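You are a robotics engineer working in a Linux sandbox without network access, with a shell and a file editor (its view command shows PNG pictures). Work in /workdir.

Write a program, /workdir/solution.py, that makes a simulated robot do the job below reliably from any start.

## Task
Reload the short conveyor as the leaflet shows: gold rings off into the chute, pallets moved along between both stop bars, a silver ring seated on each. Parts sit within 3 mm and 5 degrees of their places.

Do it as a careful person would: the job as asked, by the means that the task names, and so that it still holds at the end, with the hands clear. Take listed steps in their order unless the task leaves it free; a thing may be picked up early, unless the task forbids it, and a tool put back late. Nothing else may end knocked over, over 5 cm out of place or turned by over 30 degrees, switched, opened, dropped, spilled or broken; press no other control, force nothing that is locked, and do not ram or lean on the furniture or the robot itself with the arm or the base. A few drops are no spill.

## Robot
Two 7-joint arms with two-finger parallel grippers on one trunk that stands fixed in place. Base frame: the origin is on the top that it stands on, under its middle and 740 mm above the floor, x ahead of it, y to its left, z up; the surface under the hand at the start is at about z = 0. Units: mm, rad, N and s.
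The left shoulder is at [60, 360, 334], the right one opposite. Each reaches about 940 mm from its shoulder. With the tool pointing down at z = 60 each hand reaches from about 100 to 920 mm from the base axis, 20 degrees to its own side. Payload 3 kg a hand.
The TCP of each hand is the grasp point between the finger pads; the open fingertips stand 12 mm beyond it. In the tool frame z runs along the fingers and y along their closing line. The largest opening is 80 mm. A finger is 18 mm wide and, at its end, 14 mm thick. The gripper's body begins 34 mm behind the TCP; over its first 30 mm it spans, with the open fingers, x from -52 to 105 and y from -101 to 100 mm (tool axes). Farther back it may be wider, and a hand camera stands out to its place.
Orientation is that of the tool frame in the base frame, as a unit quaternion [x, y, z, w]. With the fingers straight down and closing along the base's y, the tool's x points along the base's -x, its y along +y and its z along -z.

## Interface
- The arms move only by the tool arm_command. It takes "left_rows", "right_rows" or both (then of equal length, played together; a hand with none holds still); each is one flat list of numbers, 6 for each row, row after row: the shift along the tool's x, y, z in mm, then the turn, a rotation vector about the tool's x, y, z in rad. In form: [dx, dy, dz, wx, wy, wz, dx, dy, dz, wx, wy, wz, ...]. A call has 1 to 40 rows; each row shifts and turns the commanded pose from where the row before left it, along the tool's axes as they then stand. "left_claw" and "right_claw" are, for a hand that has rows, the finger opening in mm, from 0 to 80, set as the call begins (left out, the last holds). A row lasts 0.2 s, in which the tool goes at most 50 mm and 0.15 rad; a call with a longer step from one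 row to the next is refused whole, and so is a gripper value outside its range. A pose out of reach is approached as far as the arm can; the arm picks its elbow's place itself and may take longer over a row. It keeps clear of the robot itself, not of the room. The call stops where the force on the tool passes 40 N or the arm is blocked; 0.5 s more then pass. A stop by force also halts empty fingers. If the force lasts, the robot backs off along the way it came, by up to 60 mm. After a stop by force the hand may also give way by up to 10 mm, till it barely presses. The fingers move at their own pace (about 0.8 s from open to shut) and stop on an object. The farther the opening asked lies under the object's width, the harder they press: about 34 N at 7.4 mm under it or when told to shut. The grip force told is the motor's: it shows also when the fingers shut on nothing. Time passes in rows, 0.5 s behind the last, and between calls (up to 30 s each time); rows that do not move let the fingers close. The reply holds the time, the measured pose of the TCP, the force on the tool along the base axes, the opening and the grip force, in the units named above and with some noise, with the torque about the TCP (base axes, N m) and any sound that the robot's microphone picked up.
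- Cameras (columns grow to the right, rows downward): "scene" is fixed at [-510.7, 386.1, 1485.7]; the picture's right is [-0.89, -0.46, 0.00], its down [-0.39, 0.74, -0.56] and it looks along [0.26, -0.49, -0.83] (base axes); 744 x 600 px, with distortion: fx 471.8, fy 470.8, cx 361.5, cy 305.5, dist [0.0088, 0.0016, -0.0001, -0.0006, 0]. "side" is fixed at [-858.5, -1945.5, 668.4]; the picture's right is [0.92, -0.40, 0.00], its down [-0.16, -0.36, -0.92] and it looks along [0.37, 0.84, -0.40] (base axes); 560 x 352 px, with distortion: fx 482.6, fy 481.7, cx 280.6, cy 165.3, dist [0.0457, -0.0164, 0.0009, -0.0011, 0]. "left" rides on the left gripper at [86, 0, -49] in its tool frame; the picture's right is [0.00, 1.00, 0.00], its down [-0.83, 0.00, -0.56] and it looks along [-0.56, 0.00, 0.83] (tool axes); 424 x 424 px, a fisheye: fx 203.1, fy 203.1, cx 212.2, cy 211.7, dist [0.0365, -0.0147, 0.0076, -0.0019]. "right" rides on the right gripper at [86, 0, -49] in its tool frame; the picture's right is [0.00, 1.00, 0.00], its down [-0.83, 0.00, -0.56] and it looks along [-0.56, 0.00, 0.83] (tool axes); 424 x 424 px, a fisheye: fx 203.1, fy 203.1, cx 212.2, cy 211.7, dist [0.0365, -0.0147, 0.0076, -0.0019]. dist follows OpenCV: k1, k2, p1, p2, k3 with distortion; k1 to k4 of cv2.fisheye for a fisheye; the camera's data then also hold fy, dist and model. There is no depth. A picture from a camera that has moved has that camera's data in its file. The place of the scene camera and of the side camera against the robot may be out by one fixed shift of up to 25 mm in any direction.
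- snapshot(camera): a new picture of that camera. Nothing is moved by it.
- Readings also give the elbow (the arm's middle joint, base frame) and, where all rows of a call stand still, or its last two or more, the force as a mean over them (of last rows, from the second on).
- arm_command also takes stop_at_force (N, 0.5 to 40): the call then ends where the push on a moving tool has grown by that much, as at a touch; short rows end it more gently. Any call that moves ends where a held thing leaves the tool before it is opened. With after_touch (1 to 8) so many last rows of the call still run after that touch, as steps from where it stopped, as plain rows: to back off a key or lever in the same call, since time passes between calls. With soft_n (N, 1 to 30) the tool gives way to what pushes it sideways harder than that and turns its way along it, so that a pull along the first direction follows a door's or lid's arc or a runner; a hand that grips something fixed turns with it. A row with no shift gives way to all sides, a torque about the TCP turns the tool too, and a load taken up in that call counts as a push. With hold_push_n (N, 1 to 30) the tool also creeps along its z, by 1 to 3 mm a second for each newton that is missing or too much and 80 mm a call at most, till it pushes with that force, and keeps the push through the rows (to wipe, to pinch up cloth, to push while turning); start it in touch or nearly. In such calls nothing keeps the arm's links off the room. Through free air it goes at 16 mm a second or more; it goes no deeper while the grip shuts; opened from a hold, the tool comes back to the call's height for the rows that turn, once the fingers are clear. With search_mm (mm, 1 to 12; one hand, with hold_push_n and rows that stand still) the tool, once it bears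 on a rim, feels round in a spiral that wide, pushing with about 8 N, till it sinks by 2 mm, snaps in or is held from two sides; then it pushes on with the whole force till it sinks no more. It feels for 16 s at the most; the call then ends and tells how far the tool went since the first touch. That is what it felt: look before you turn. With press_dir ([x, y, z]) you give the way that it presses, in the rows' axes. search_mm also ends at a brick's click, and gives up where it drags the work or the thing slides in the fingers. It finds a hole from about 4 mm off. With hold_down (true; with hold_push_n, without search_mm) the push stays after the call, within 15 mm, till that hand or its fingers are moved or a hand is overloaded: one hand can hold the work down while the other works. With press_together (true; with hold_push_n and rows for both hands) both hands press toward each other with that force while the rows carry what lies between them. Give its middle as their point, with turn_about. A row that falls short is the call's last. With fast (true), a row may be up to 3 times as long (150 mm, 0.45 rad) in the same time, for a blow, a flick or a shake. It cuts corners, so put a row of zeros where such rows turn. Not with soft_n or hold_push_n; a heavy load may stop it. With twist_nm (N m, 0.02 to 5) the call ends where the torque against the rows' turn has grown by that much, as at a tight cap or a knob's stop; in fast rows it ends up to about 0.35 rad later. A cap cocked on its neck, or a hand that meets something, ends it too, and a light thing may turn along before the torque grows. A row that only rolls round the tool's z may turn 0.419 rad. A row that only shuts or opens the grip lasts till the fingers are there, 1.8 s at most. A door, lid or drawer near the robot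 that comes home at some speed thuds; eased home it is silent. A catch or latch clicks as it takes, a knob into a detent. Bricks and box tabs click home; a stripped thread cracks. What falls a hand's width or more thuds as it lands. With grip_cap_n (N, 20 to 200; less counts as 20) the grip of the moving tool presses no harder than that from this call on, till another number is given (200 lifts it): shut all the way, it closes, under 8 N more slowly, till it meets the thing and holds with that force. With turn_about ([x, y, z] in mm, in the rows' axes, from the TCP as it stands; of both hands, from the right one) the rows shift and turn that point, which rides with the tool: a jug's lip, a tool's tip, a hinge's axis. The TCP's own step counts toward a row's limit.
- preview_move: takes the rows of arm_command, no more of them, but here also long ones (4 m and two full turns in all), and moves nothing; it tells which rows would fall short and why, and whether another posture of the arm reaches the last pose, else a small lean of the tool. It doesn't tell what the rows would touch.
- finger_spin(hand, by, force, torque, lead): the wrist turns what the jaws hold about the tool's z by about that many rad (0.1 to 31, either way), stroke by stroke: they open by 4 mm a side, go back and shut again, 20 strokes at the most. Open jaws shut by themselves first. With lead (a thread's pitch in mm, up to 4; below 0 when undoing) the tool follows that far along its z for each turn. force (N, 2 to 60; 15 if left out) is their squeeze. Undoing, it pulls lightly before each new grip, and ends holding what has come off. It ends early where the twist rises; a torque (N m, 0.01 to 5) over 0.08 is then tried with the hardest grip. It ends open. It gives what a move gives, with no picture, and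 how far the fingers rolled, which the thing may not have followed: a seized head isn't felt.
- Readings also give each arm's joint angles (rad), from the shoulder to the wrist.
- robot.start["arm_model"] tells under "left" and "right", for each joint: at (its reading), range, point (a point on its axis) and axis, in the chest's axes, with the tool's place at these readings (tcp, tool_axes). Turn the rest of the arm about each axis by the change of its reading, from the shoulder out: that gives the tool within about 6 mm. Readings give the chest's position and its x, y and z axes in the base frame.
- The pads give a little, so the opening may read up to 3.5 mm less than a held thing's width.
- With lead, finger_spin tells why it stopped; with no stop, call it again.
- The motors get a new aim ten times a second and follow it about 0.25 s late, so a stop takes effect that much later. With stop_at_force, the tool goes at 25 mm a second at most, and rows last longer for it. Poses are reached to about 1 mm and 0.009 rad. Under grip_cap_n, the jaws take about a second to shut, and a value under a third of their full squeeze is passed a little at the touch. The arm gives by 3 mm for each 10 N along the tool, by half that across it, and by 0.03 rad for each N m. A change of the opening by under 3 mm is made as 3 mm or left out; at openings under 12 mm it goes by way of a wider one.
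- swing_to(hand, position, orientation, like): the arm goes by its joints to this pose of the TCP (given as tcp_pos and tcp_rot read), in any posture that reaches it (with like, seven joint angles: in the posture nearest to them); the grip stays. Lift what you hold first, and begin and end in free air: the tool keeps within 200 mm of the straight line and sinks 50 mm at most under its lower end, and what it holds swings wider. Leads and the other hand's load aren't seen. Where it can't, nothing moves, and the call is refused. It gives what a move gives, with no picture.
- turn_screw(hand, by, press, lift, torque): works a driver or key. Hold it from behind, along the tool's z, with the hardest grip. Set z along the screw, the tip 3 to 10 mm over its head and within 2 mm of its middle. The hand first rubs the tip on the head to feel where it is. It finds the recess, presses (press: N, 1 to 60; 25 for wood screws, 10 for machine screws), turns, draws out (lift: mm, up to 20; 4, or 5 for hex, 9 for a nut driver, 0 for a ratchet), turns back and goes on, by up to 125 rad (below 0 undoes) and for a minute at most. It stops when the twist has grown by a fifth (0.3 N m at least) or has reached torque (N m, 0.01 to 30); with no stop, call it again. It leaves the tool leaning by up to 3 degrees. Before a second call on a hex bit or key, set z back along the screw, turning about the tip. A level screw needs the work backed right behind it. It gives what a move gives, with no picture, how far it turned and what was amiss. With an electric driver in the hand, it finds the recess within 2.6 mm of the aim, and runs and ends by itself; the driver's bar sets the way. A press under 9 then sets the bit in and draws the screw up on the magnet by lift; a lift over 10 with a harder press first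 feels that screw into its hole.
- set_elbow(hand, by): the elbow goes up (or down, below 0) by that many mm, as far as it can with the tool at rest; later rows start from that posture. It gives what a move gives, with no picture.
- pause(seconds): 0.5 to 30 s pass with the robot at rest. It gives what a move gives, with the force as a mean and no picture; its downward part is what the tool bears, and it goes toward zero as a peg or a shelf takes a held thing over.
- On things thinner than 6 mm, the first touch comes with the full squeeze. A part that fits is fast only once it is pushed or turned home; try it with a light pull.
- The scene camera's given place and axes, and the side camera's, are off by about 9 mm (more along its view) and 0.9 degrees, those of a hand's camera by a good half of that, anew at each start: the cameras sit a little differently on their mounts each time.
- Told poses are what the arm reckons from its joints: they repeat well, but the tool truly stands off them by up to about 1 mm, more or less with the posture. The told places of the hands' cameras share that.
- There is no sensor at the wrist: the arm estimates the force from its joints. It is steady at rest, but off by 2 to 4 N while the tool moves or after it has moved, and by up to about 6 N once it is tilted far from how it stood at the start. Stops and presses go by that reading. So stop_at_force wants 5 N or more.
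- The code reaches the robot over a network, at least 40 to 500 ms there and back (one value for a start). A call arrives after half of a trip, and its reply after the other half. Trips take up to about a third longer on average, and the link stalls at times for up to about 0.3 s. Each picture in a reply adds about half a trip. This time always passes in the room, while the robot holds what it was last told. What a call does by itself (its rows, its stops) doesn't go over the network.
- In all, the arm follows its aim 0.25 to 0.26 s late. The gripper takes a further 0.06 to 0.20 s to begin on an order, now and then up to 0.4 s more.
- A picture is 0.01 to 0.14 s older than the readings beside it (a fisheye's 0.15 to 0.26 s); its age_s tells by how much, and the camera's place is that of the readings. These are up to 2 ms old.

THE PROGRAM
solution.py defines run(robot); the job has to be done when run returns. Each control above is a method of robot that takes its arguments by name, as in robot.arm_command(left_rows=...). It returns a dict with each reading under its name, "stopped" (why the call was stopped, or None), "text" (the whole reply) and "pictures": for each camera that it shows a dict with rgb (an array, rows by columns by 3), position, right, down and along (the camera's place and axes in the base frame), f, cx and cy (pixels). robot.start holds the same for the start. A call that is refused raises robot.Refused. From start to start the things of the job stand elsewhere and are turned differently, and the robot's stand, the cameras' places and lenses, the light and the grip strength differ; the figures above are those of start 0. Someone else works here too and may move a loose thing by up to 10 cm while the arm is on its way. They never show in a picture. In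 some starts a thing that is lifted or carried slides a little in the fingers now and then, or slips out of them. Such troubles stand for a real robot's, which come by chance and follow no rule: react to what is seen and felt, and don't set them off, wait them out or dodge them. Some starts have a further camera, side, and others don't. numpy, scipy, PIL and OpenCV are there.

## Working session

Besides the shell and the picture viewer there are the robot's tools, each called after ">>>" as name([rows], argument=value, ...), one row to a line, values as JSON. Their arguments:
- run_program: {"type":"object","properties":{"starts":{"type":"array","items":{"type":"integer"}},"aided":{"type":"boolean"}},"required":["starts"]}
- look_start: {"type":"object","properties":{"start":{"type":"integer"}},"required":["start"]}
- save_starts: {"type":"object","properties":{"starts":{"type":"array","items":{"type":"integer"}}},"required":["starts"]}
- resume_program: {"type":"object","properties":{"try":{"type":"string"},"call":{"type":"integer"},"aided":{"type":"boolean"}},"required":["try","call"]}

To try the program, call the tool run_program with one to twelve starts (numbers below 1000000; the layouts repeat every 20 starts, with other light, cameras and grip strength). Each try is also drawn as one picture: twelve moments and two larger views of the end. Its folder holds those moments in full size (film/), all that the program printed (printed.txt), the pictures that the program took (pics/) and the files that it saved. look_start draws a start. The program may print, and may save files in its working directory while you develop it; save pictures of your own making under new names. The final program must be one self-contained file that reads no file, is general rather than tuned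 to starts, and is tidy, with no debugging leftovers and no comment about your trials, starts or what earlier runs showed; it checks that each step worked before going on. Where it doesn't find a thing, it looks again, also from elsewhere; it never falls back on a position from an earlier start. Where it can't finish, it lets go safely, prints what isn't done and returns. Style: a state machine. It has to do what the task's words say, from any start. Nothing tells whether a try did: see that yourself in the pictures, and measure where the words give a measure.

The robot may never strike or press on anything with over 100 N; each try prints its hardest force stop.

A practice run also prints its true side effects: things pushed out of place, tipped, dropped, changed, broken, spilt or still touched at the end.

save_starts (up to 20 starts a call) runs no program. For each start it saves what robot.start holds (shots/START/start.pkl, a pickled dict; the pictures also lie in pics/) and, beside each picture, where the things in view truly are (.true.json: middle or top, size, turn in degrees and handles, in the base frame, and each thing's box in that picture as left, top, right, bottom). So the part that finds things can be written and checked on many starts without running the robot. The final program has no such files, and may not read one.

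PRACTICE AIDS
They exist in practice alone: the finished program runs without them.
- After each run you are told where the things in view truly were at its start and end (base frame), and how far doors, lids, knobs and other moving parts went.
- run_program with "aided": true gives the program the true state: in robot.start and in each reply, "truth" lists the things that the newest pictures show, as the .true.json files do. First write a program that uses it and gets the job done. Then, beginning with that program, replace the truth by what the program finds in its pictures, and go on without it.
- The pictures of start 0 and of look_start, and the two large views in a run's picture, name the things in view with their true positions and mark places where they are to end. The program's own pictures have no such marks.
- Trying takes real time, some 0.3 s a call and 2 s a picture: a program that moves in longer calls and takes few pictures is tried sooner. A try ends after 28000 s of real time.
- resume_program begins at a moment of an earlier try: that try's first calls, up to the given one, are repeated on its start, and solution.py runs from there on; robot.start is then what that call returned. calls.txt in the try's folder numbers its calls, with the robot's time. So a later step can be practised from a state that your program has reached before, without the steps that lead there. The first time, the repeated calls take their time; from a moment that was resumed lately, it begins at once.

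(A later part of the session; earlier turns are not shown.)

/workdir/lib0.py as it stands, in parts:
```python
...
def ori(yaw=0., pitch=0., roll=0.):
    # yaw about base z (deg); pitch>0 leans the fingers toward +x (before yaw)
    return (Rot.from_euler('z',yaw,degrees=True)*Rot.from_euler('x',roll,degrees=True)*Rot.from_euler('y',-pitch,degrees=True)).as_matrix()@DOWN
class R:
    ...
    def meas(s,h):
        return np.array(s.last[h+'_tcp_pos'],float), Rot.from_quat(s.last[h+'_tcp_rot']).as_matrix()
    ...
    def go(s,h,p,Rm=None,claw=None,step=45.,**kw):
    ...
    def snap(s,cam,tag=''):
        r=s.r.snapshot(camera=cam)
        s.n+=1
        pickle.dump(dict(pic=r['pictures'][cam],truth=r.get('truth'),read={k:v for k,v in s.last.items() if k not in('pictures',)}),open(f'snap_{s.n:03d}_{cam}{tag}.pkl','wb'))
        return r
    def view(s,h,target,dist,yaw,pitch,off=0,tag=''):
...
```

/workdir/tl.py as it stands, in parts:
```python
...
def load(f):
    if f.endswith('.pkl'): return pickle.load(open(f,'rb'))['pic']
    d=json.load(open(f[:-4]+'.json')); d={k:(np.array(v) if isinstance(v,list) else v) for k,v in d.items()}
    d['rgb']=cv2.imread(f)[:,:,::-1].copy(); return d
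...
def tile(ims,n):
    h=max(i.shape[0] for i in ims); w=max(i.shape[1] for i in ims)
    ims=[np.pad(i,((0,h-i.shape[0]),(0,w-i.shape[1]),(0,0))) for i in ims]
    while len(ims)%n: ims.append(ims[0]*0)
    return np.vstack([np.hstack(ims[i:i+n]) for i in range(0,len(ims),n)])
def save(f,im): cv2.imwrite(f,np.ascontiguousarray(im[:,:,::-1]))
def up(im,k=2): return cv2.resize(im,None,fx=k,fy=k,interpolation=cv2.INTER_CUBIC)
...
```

>>> run_program(starts=[1], aided=true)

```text
start 1: the program ran to its end; ended at 196 s after 148 calls; force stops 0; side effects: none; picture: runs/006_start1/film.png
truly, at the start (base frame, mm): gold hub ring middle [308.0, 175.0, 98.0], turned 180.0 degrees; small pallet middle [308.0, 175.0, 71.0], turned -90.0 degrees; silver hub ring middle [455.0, -126.0, 15.0], turned -179.0 degrees; gold hub ring middle [308.0, 285.0, 98.0], turned 180.0 degrees; small pallet middle [308.0, 285.0, 71.0], turned -90.0 degrees; silver hub ring middle [456.0, -216.0, 15.0], turned -179.0 degrees; gold hub ring middle [308.0, 395.0, 98.0], turned 180.0 degrees; small pallet middle [308.0, 395.0, 71.0], turned -90.0 degrees; silver hub ring middle [458.0, -306.0, 15.0], turned -179.0 degrees; red stop bar middle [468.0, 118.0, 24.0], turned -90.0 degrees; yellow stop bar middle [468.0, 62.0, 24.0], turned -90.0 degrees; conveyor leaflet middle [642.0, 60.0, 133.0], turned -90.0 degrees; blank tray middle [456.0, -216.0, 6.0], turned -89.0 degrees
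truly, at the end (base frame, mm): gold hub ring middle [433.0, 277.0, 61.0], turned 90.0 degrees; small pallet middle [306.0, -225.0, 71.0], turned -90.0 degrees; silver hub ring middle [308.0, -17.0, 98.0], turned -180.0 degrees; gold hub ring middle [433.0, 336.0, 61.0], turned 90.0 degrees; small pallet middle [307.0, -121.0, 71.0], turned -90.0 degrees; silver hub ring middle [307.0, -121.0, 98.0], turned -179.0 degrees; gold hub ring middle [433.0, 397.0, 61.0], turned 90.0 degrees; small pallet middle [308.0, -17.0, 71.0], turned -90.0 degrees; silver hub ring middle [306.0, -226.0, 98.0], turned -179.0 degrees; red stop bar middle [308.0, -285.0, 66.0], turned -90.0 degrees; yellow stop bar middle [308.0, 47.0, 66.0], turned -90.0 degrees; accordion spring middle [362.0, -419.0, 15.0], turned -90.0 degrees; accordion spring middle [362.0, -463.0, 15.0], turned -90.0 degrees; accordion spring middle [318.0, -419.0, 15.0], turned -90.0 degrees; accordion spring middle [318.0, -463.0, 15.0], turned -90.0 degrees; clutch roller middle [362.0, -507.0, 15.0], turned 180.0 degrees
t: [0.024, 1.011]
stopped in row 6 (right hand): the force on the tool changed by as much as was asked; the commanded pose now lies on the row's line, as far along as the tool got
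claw 80 79.7 0.0 [0.2, -1.0, 0.2] [306.7, -121.1, 110.1] 172.0
go right [ 307. -121.  170.] -> [ 307.  -121.4  169.9] aerr [ 0.    -0.002  0.   ] F [0.8, -1.7, 0.2] w 79.7 None [] t 173.2
[([455.0, -126.0, 15.0], -179.0, 0), ([307.0, -121.0, 98.0], -179.0, 0), ([306.0, -226.0, 98.0], -179.0, 0)]
go right [308. -18. 160.] -> [308.2 -17.9 159.8] aerr [-0.001 -0.002 -0.004] F [0.7, -0.6, -1.4] w 79.7 None [] t 175.0
go right [ 455. -126.  160.] -> [ 455.3 -127.1  160.4] aerr [ 0.    -0.002 -0.006] F [0.3, -2.0, -0.2] w 71.7 None [] t 177.4
go right [ 455. -126.   90.] -> [ 455.9 -125.7   90.1] aerr [ 0.     0.    -0.006] F [0.1, -1.3, 0.7] w 71.7 None [] t 178.6
go right [ 455. -126.   27.] -> [ 456.  -125.8   27.6] aerr [ 0.    -0.002 -0.006] F [-1.1, 0.0, -0.4] w 71.7 None [] t 180.6
claw 0 57.0 21.1 [-1.1, -0.8, 0.1] [455.7, -125.9, 27.4] 182.2
go right [ 455. -126.  145.] -> [ 454.9 -126.6  145.1] aerr [ 0.    -0.002 -0.006] F [-0.2, -0.7, -3.4] w 57.0 None [] t 183.6
go right [308. -17. 145.] -> [308.1 -17.2 144.9] aerr [ 0.001 -0.004 -0.004] F [0.8, 0.9, -4.5] w 57.0 None [] t 186.0
go right [308. -17. 128.] -> [308.2 -17.5 128.5] aerr [ 0.    -0.002 -0.006] F [1.6, -0.6, -2.2] w 57.0 None [] t 187.4
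[([307.0, -17.0, 116.0], -179.0, 0), ([307.0, -121.0, 98.0], -179.0, 0), ([306.0, -226.0, 98.0], -179.0, 0)]
go right [308. -17. 100.] -> [308.6 -17.3 110.3] aerr [ 0.    -0.004 -0.006] F [1.2, 0.3, -4.1] w 56.6 stopped in row 7 (right hand): the force on the tool changed by as much as was asked; the commanded pose now lies on the row's line, as far along as the tool got [] t 190.0
-5.061]
chest position: [-0.0, -0.1, 333.9]
chest axes: [[1.0, 0.0, 0.0], [0.0, 1.0, 0.0], [0.0, 0.0, 1.0]]
head pan, tilt: [0.024, 1.011]
stopped in row 7 (right hand): the force on the tool changed by as much as was asked; the commanded pose now lies on the row's line, as far along as the tool got
claw 80 79.7 0.0 [0.4, -0.3, -1.1] [308.6, -17.2, 110.5] 191.6
go right [308. -17. 170.] -> [307.7 -17.2 170.4] aerr [ 0.002 -0.002 -0.   ] F [1.8, -1.6, -1.6] w 79.7 None [] t 192.8
[([308.0, -17.0, 98.0], -180.0, 0), ([307.0, -121.0, 98.0], -179.0, 0), ([306.0, -226.0, 98.0], -179.0, 0)]
go right [ 400 -380  220] -> [ 401.5 -380.2  219.3] aerr [0.006 0.002 0.   ] F [-0.3, 1.7, -0.7] w 79.7 None [] t 195.8
```

```bash
cd /workdir; grep -v -e '^chest' -e '^head' -e '^stopped' -e 'joints allow' -e '^right_' -e '^-\?[0-9.]*\]' runs/006_start1/printed.txt | sed -e 's/aerr \[[^]]*\]//' -e 's/(left hand).*\[\]//' -e 's/(right hand).*\[\]//' -e 's/None \[\]//' | grep -v -e '^[^gc[]' | cut -c1-140 | sed -n '3,14p;30,75p'; ls runs/006_start1/*.pkl | xargs -n1 basename | tr '\n' ' '
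```

```text
go left [308. 395. 160.] -> [307.  394.2 159.4]  F [0.9, 0.9, -0.7] w 80.0  t 5.2
go left [308.  395.  113.5] -> [307.8 394.6 114.1]  F [3.0, 1.3, 0.6] w 80.0  t 7.0
claw 0 56.6 20.8 [1.6, 0.4, 0.6] [307.3, 394.9, 113.2] 8.6
go left [308. 395. 145.] -> [306.9 394.7 144.8]  F [0.6, -0.6, -3.4] w 56.6  t 10.2
[([308.0, 175.0, 98.0], 180.0, 0), ([308.0, 285.0, 98.0], 180.0, 0), ([308.0, 395.0, 130.0], 180.0, 0)]
go left [433. 398. 145.] -> [432.2 397.2 145.8]  F [0.1, -0.7, -4.1] w 56.6  t 13.8
go left [433. 398. 100.] -> [432.4 397.3 100. ]  F [1.9, 0.0, -4.6] w 56.6  t 14.8
[([308.0, 175.0, 98.0], 180.0, 0), ([308.0, 285.0, 98.0], 180.0, 0), ([432.0, 397.0, 85.0], 90.0, 0)]
go left [433. 398.  70.] -> [433.1 397.6  76.2]  F [0.0, -0.5, -3.7] w 56.6 stopped in row 8  t 17.8
claw 70 70.4 0.0 [-0.1, -0.3, -0.8] [432.3, 397.6, 76.3] 19.2
go left [433. 398. 150.] -> [431.6 397.8 149.9]  F [-0.2, -0.3, -2.6] w 70.4  t 20.4
[([308.0, 175.0, 98.0], 180.0, 0), ([308.0, 285.0, 98.0], 180.0, 0), ([433.0, 397.0, 61.0], 90.0, 0)]
go left [308. 175. 145.] -> [309.1 174.9 145.4]  F [1.3, 0.2, -4.3] w 56.6  t 48.3
[([309.0, 175.0, 130.0], 180.0, 0), ([433.0, 336.0, 61.0], 90.0, 0), ([433.0, 397.0, 61.0], 90.0, 0)]
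go left [433.  276.6 145. ] -> [433.5 276.5 145.2]  F [0.7, 0.5, -5.2] w 56.6  t 51.9
go left [433.  276.6 100. ] -> [433.5 276.5 100.3]  F [1.2, -0.6, -5.2] w 56.6  t 52.9
[([434.0, 277.0, 85.0], 90.0, 0), ([433.0, 336.0, 61.0], 90.0, 0), ([433.0, 397.0, 61.0], 90.0, 0)]
go left [433.  276.6  70. ] -> [433.1 276.2  76.2]  F [-0.4, -0.3, -3.9] w 56.6 stopped in row 8  t 55.8
claw 70 70.4 0.1 [-0.3, -0.5, -0.6] [433.2, 276.3, 76.2] 57.2
go left [433.  276.6 150. ] -> [432.7 277.1 150.2]  F [1.9, 0.6, -0.9] w 70.4  t 58.4
[([433.0, 277.0, 61.0], 90.0, 0), ([433.0, 336.0, 61.0], 90.0, 0), ([433.0, 397.0, 61.0], 90.0, 0)]
go left [308. 285. 160.] -> [308.3 285.1 159.8]  F [0.5, 2.2, -0.7] w 80.0  t 62.1
go left [348. 285. 130.] -> [348.7 285.5 129.5]  F [0.1, 0.4, -0.7] w 80.0  t 64.0
go left [378. 285. 130.] -> [378.4 284.4 129.7]  F [0.0, 0.3, -0.7] w 80.0  t 65.6
go left [400 380 200] -> [399.5 380.6 200. ]  F [1.4, 0.4, -1.8] w 80.0  t 67.7
go right [468. 118. 100.] -> [467.3 119.  100.7]  F [0.1, -0.5, -0.4] w 40.0  t 70.5
go right [468. 118.  38.] -> [467.2 119.6  39.8]  F [0.1, -0.9, 0.5] w 40.0  t 72.5
claw 0 16.0 20.5 [0.4, -2.5, 0.0] [466.9, 119.1, 39.5] 74.1
go right [468. 118.  70.] -> [467.5 119.   70.9]  F [0.9, -1.0, -0.3] w 16.0  t 76.3
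[([469.0, 119.0, 55.0], -90.0, 0)]
go right [468. 118. 130.] -> [467.1 119.1 130.6]  F [-2.7, -0.4, -2.2] w 16.0  t 77.9
go right [ 368. -140.  130.] -> [ 366.8 -139.8  130.2]  F [1.2, 1.0, -1.2] w 16.0  t 80.2
go right [ 308. -286.  130.] -> [ 307.1 -284.9  129.6]  F [-0.9, -1.6, -0.8] w 16.0  t 82.3
go right [ 308. -286.  100.] -> [ 308.3 -285.7   99.6]  F [0.7, -0.4, -0.6] w 16.0  t 83.7
[([309.0, -286.0, 84.0], -90.0, 0)]
go right [ 308. -286.   70.] -> [ 307.3 -285.    91. ]  F [1.6, 0.7, -1.4] w 16.0 stopped in row 4  t 85.8
claw 40 40.0 0.1 [0.8, -1.4, -1.1] [308.0, -285.0, 90.7] 87.4
go right [ 308. -286.  150.] -> [ 307.9 -285.8  150.1]  F [1.7, -0.6, 0.1] w 40.0  t 88.5
[([308.0, -285.0, 66.0], -90.0, 0)]
go right [ 400 -380  220] -> [ 400.8 -380.5  219.8]  F [0.0, -1.1, -0.1] w 40.0  t 90.7
go left [308. 395. 160.] -> [307.2 395.3 159.4]  F [2.8, 2.5, -0.9] w 49.9  t 92.1
go left [308. 395. 104.] -> [308.3 395.3 103.3]  F [1.0, -0.9, -0.5] w 49.9  t 93.5
claw 0 21.8 21.3 [0.7, -0.6, -0.2] [308.2, 395.3, 103.5] 95.1
go left [308. 310. 104.] -> [307.7 310.4 103.7]  F [3.5, 4.2, -1.1] w 21.8  t 97.1
[([307.0, 102.0, 71.0], -90.0, 0), ([307.0, 206.0, 71.0], -90.0, 0), ([308.0, 310.0, 71.0], -90.0, 0)]
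go left [308. 160. 104.] -> [307.8 159.8 103.6]  F [2.0, 2.6, -0.9] w 21.8  t 100.3
[([307.0, -48.0, 71.0], -90.0, 0), ([307.0, 56.0, 71.0], -90.0, 0), ([308.0, 160.0, 71.0], -90.0, 0)]
go left [308.   0. 104.] -> [307.5   0.5 103.4]  F [1.4, 2.4, -2.6] w 22.1  t 103.7
[([306.0, -207.0, 71.0], -90.0, 0), ([306.0, -103.0, 71.0], -90.0, 0), ([307.0, 1.0, 71.0], -90.0, 0)]
go left [308. -30. 104.] -> [308.5 -17.3 103.4]  F [3.3, 2.0, -0.5] w 21.8 stopped in row 7  t 106.3
claw 50 49.9 0.1 [2.7, 0.6, -0.6] [308.5, -17.3, 103.4] 107.8
go left [308. -20. 170.] -> [307.1 -20.1 170.4]  F [1.5, -0.9, -0.7] w 49.9  t 109.0
[([306.0, -225.0, 71.0], -90.0, 0), ([307.0, -121.0, 71.0], -90.0, 0), ([308.0, -17.0, 71.0], -90.0, 0)]
go left [400 380 200] -> [399.1 380.3 200.4]  F [0.1, 1.2, -1.0] w 49.9  t 112.4
go right [468.  62. 150.] -> [468.   62.5 149.3]  F [0.1, 0.2, -0.1] w 40.0  t 115.4
go right [468.  62. 100.] -> [468.9  62.5  99.8]  F [-0.7, 1.1, -1.4] w 40.0  t 116.6
go right [468.  62.  48.] -> [468.6  62.6  47.3]  F [0.7, 0.6, 0.3] w 40.0  t 118.4
claw 0 15.7 20.8 [0.5, -0.9, 0.7] [468.3, 62.3, 47.5] 120.0
snap_001_left_g.pkl snap_002_left_held.pkl snap_003_left_held.pkl snap_004_left_ch.pkl snap_005_left_g.pkl snap_006_left_held.pkl snap_007_left_held.pkl snap_008_left_ch.pkl snap_009_left_g.pkl snap_010_left_held.pkl snap_011_left_held.pkl snap_012_left_ch.pkl snap_013_left_peg.pkl snap_014_left_peg.pkl snap_015_left_peg.pkl snap_016_right_bar.pkl snap_017_right_held.pkl snap_018_right_held.pkl snap_019_right_held.pkl snap_020_right_held.pkl snap_021_right_bar.pkl snap_022_left_push.pkl snap_023_left_push.pkl snap_024_left_push.pkl snap_025_left_push.pkl snap_026_right_bar.pkl snap_027_right_held.pkl snap_028_right_held.pkl snap_029_right_held.pkl snap_030_right_bar.pkl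 snap_031_right_peg.pkl snap_032_right_s.pkl snap_033_right_held.pkl snap_034_right_held.pkl snap_035_right_held.pkl snap_036_right_done.pkl snap_037_right_peg.pkl snap_038_right_s.pkl snap_039_right_held.pkl snap_040_right_held.pkl snap_041_right_held.pkl snap_042_right_done.pkl snap_043_right_peg.pkl snap_044_right_s.pkl snap_045_right_held.pkl snap_046_right_held.pkl snap_047_right_held.pkl snap_048_right_done.pkl 
```

```bash
cd /workdir; python3 - <<'E'
from tl import *
fs=sorted(glob.glob('runs/006_start1/snap*.pkl'))
L=[load(f) for f in fs]
save('v/a.png',tile([up(L[i-1]['rgb'][::-1,::-1],1.2) for i in (1,2,3,7,12,13,14,17,18,19,20,21)],3))
E
```

```text
(no output)
```

View /workdir/v/a.png

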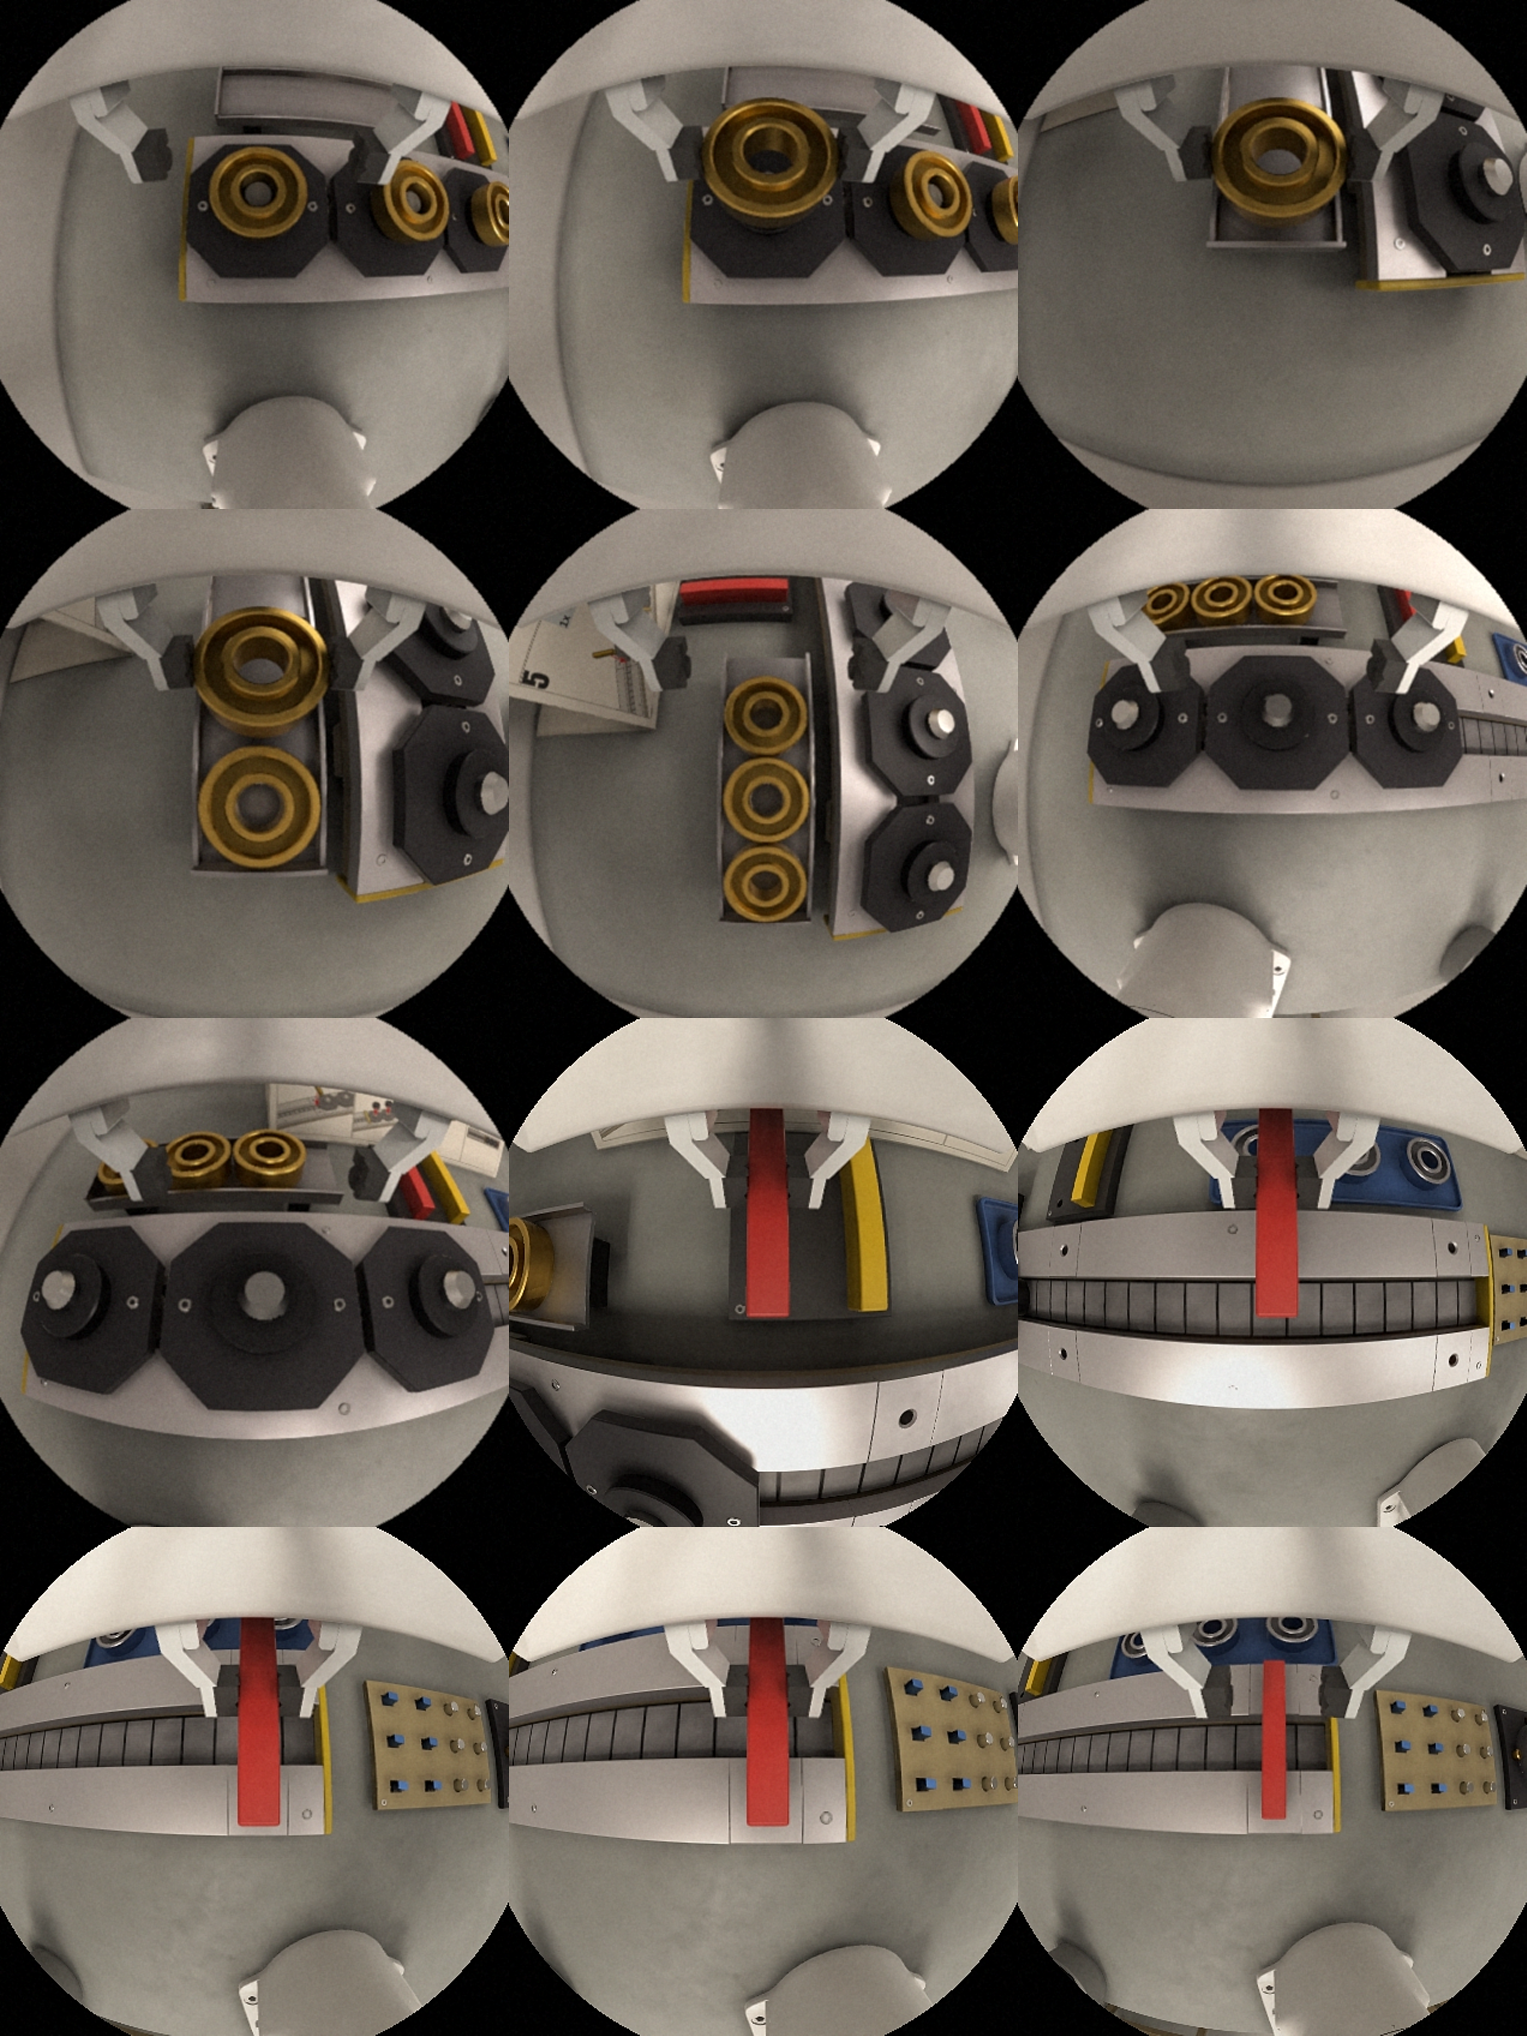

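```bash
cd /workdir; cat > body.py <<'E'
def T(r,name): return [(t['centre'],t['yaw'],t['tilt']) for t in r['truth'] if name in t['name']]
def claw(s,h,w):
    s.last=s.r.arm_command(**{h+'_rows':[0.]*6*2,h+'_claw':w})
    print('claw',w,s.last[h+'_grip_width'],s.last[h+'_finger_force'],s.last[h+'_force'],s.last[h+'_tcp_pos'],s.last['time'])
def near(r,name,p):
    t=min(T(r,name),key=lambda t:np.hypot(t[0][0]-p[0],t[0][1]-p[1]))
    if np.hypot(t[0][0]-p[0],t[0][1]-p[1])>3: print('MOVED',name,p,t)
    return t[0]
def held(s,h,name):
    r=s.snap(h,'_held'); p=s.meas(h)[0]
    t=min(T(r,name),key=lambda t:np.linalg.norm(t[0]-p))
    print('HELD',name,np.round(t[0]-p,1),t[1:],s.last[h+'_grip_width'])
def run(robot):
    s=R(robot); st=robot.start
    red=T(st,'red')[0][0]; X=red[0]-160; Y=red[1]-58
    L=-28
    s.go('right',[430,-300,250],ori(0,L))
    s.go('left',[430,330,250],ori(0,L))
    s.snap('left','_ov'); s.snap('right','_ov')
    for h,TT in (('left',[X,Y-13,60]),('right',[X,Y-180,60])):
        for yaw,pitch,dist in ((0,-28,170),(50,-28,190),(-50,-28,190),(0,-28,260)):
            s.view(h,TT,dist,yaw,pitch,0,'_cal')
        s.go(h,[430,330 if h=='left' else -300,250],ori(0,L))
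    for i in range(3):
        y=Y+335-110*i
        s.go('left',[X,y,160],ori(0,L),claw=80); c=near(s.snap('left','_g'),'gold',[X,y])
        s.go('left',[c[0],c[1],160])
        s.go('left',[c[0],c[1],113.5],step=20); claw(s,'left',0)
        s.go('left',[c[0],c[1],145],step=10); held(s,'left','gold')
        yc=Y+338-60.7*i
        s.go('left',[X+125,yc,145],ori(-90,L))
        s.go('left',[X+125,yc,100]); held(s,'left','gold')
        s.go('left',[X+125,yc,70],step=4,stop_at_force=6)
        claw(s,'left',70)
        s.go('left',[X+125,yc,150]); print(T(s.snap('left','_ch'),'gold'))
    s.go('left',[X,Y+225,160],ori(0,L),claw=80); s.snap('left','_peg')
    s.go('left',[400,380,200],ori(0,L))
    s.go('right',[red[0],red[1],150],ori(0,L),claw=40)
    s.go('right',[red[0],red[1],100],ori(0,L),claw=40); c=near(s.snap('right','_bar'),'red',red)
    s.go('right',[c[0],c[1],38],step=20); claw(s,'right',0)
    s.go('right',[c[0],c[1],70],step=5); held(s,'right','red')
    s.go('right',[c[0],c[1],130]);
    s.go('right',[X,Y-345,130]); held(s,'right','red')
    s.go('right',[X,Y-345,100]);
    s.go('right',[X,Y-345,70],step=4,stop_at_force=8)
    claw(s,'right',40)
    s.go('right',[X,Y-345,150]); print(T(s.snap('right','_bar'),'red'))
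    s.go('right',[400,-380,220])
    s.go('left',[X,Y+335,160],ori(0,L),claw=50); c=near(s.snap('left','_peg'),'pallet',[X,Y+335])
    s.go('left',[c[0],c[1],104],step=20); claw(s,'left',0)
    for y in (Y+100,Y-60):
        s.go('left',[X,y,104],step=15); held(s,'left','pallet')
    s.go('left',[X,Y-90,104],step=4,stop_at_force=8)
    claw(s,'left',50)
    s.go('left',[X,Y-80,170]); print(T(s.snap('left','_push'),'pallet'))
    s.go('left',[400,380,200],ori(0,L))
    s.go('right',[red[0],red[1]-56,150],ori(0,L),claw=40)
    s.go('right',[red[0],red[1]-56,100],ori(0,L),claw=40); c=near(s.snap('right','_bar'),'yellow',[red[0],red[1]-56])
    s.go('right',[c[0],c[1],48],step=20); claw(s,'right',0)
    s.go('right',[c[0],c[1],80],step=5); held(s,'right','yellow')
    s.go('right',[c[0],c[1],135]);
    s.go('right',[X,Y-13,135])
    s.go('right',[X,Y-13,110]); held(s,'right','yellow')
    s.go('right',[X,Y-13,80],step=4,stop_at_force=8)
    claw(s,'right',30)
    s.go('right',[X,Y-13,160]); print(T(s.snap('right','_bar'),'yellow'))
    for i,(c,_,_) in enumerate(sorted(T(st,'silver'),key=lambda t:t[0][1])):
        s.go('right',[X,Y-286+104*i,160],ori(0,L),claw=80); r=s.snap('right','_peg')
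        pal=min(T(r,'pallet'),key=lambda t:abs(t[0][1]-(Y-286+104*i)))[0]
        s.go('right',[c[0],c[1],160],ori(0,L),claw=72)
        s.go('right',[c[0],c[1],100]); c=near(s.snap('right','_s'),'silver',c)
        s.go('right',[c[0],c[1],100])
        s.go('right',[c[0],c[1],27],step=20); claw(s,'right',0)
        s.go('right',[c[0],c[1],145]); held(s,'right','silver')
        s.go('right',[pal[0],pal[1],145])
        s.go('right',[pal[0],pal[1],128]); held(s,'right','silver')
        s.go('right',[pal[0],pal[1],100],step=4,stop_at_force=8)
        claw(s,'right',80)
        s.go('right',[pal[0],pal[1],170]); print(T(s.snap('right','_done'),'silver'))
    s.go('right',[400,-380,220])
    print('\n'*1+' '*1500)
E
cat lib0.py body.py > solution.py
```

```text
(no output)
```

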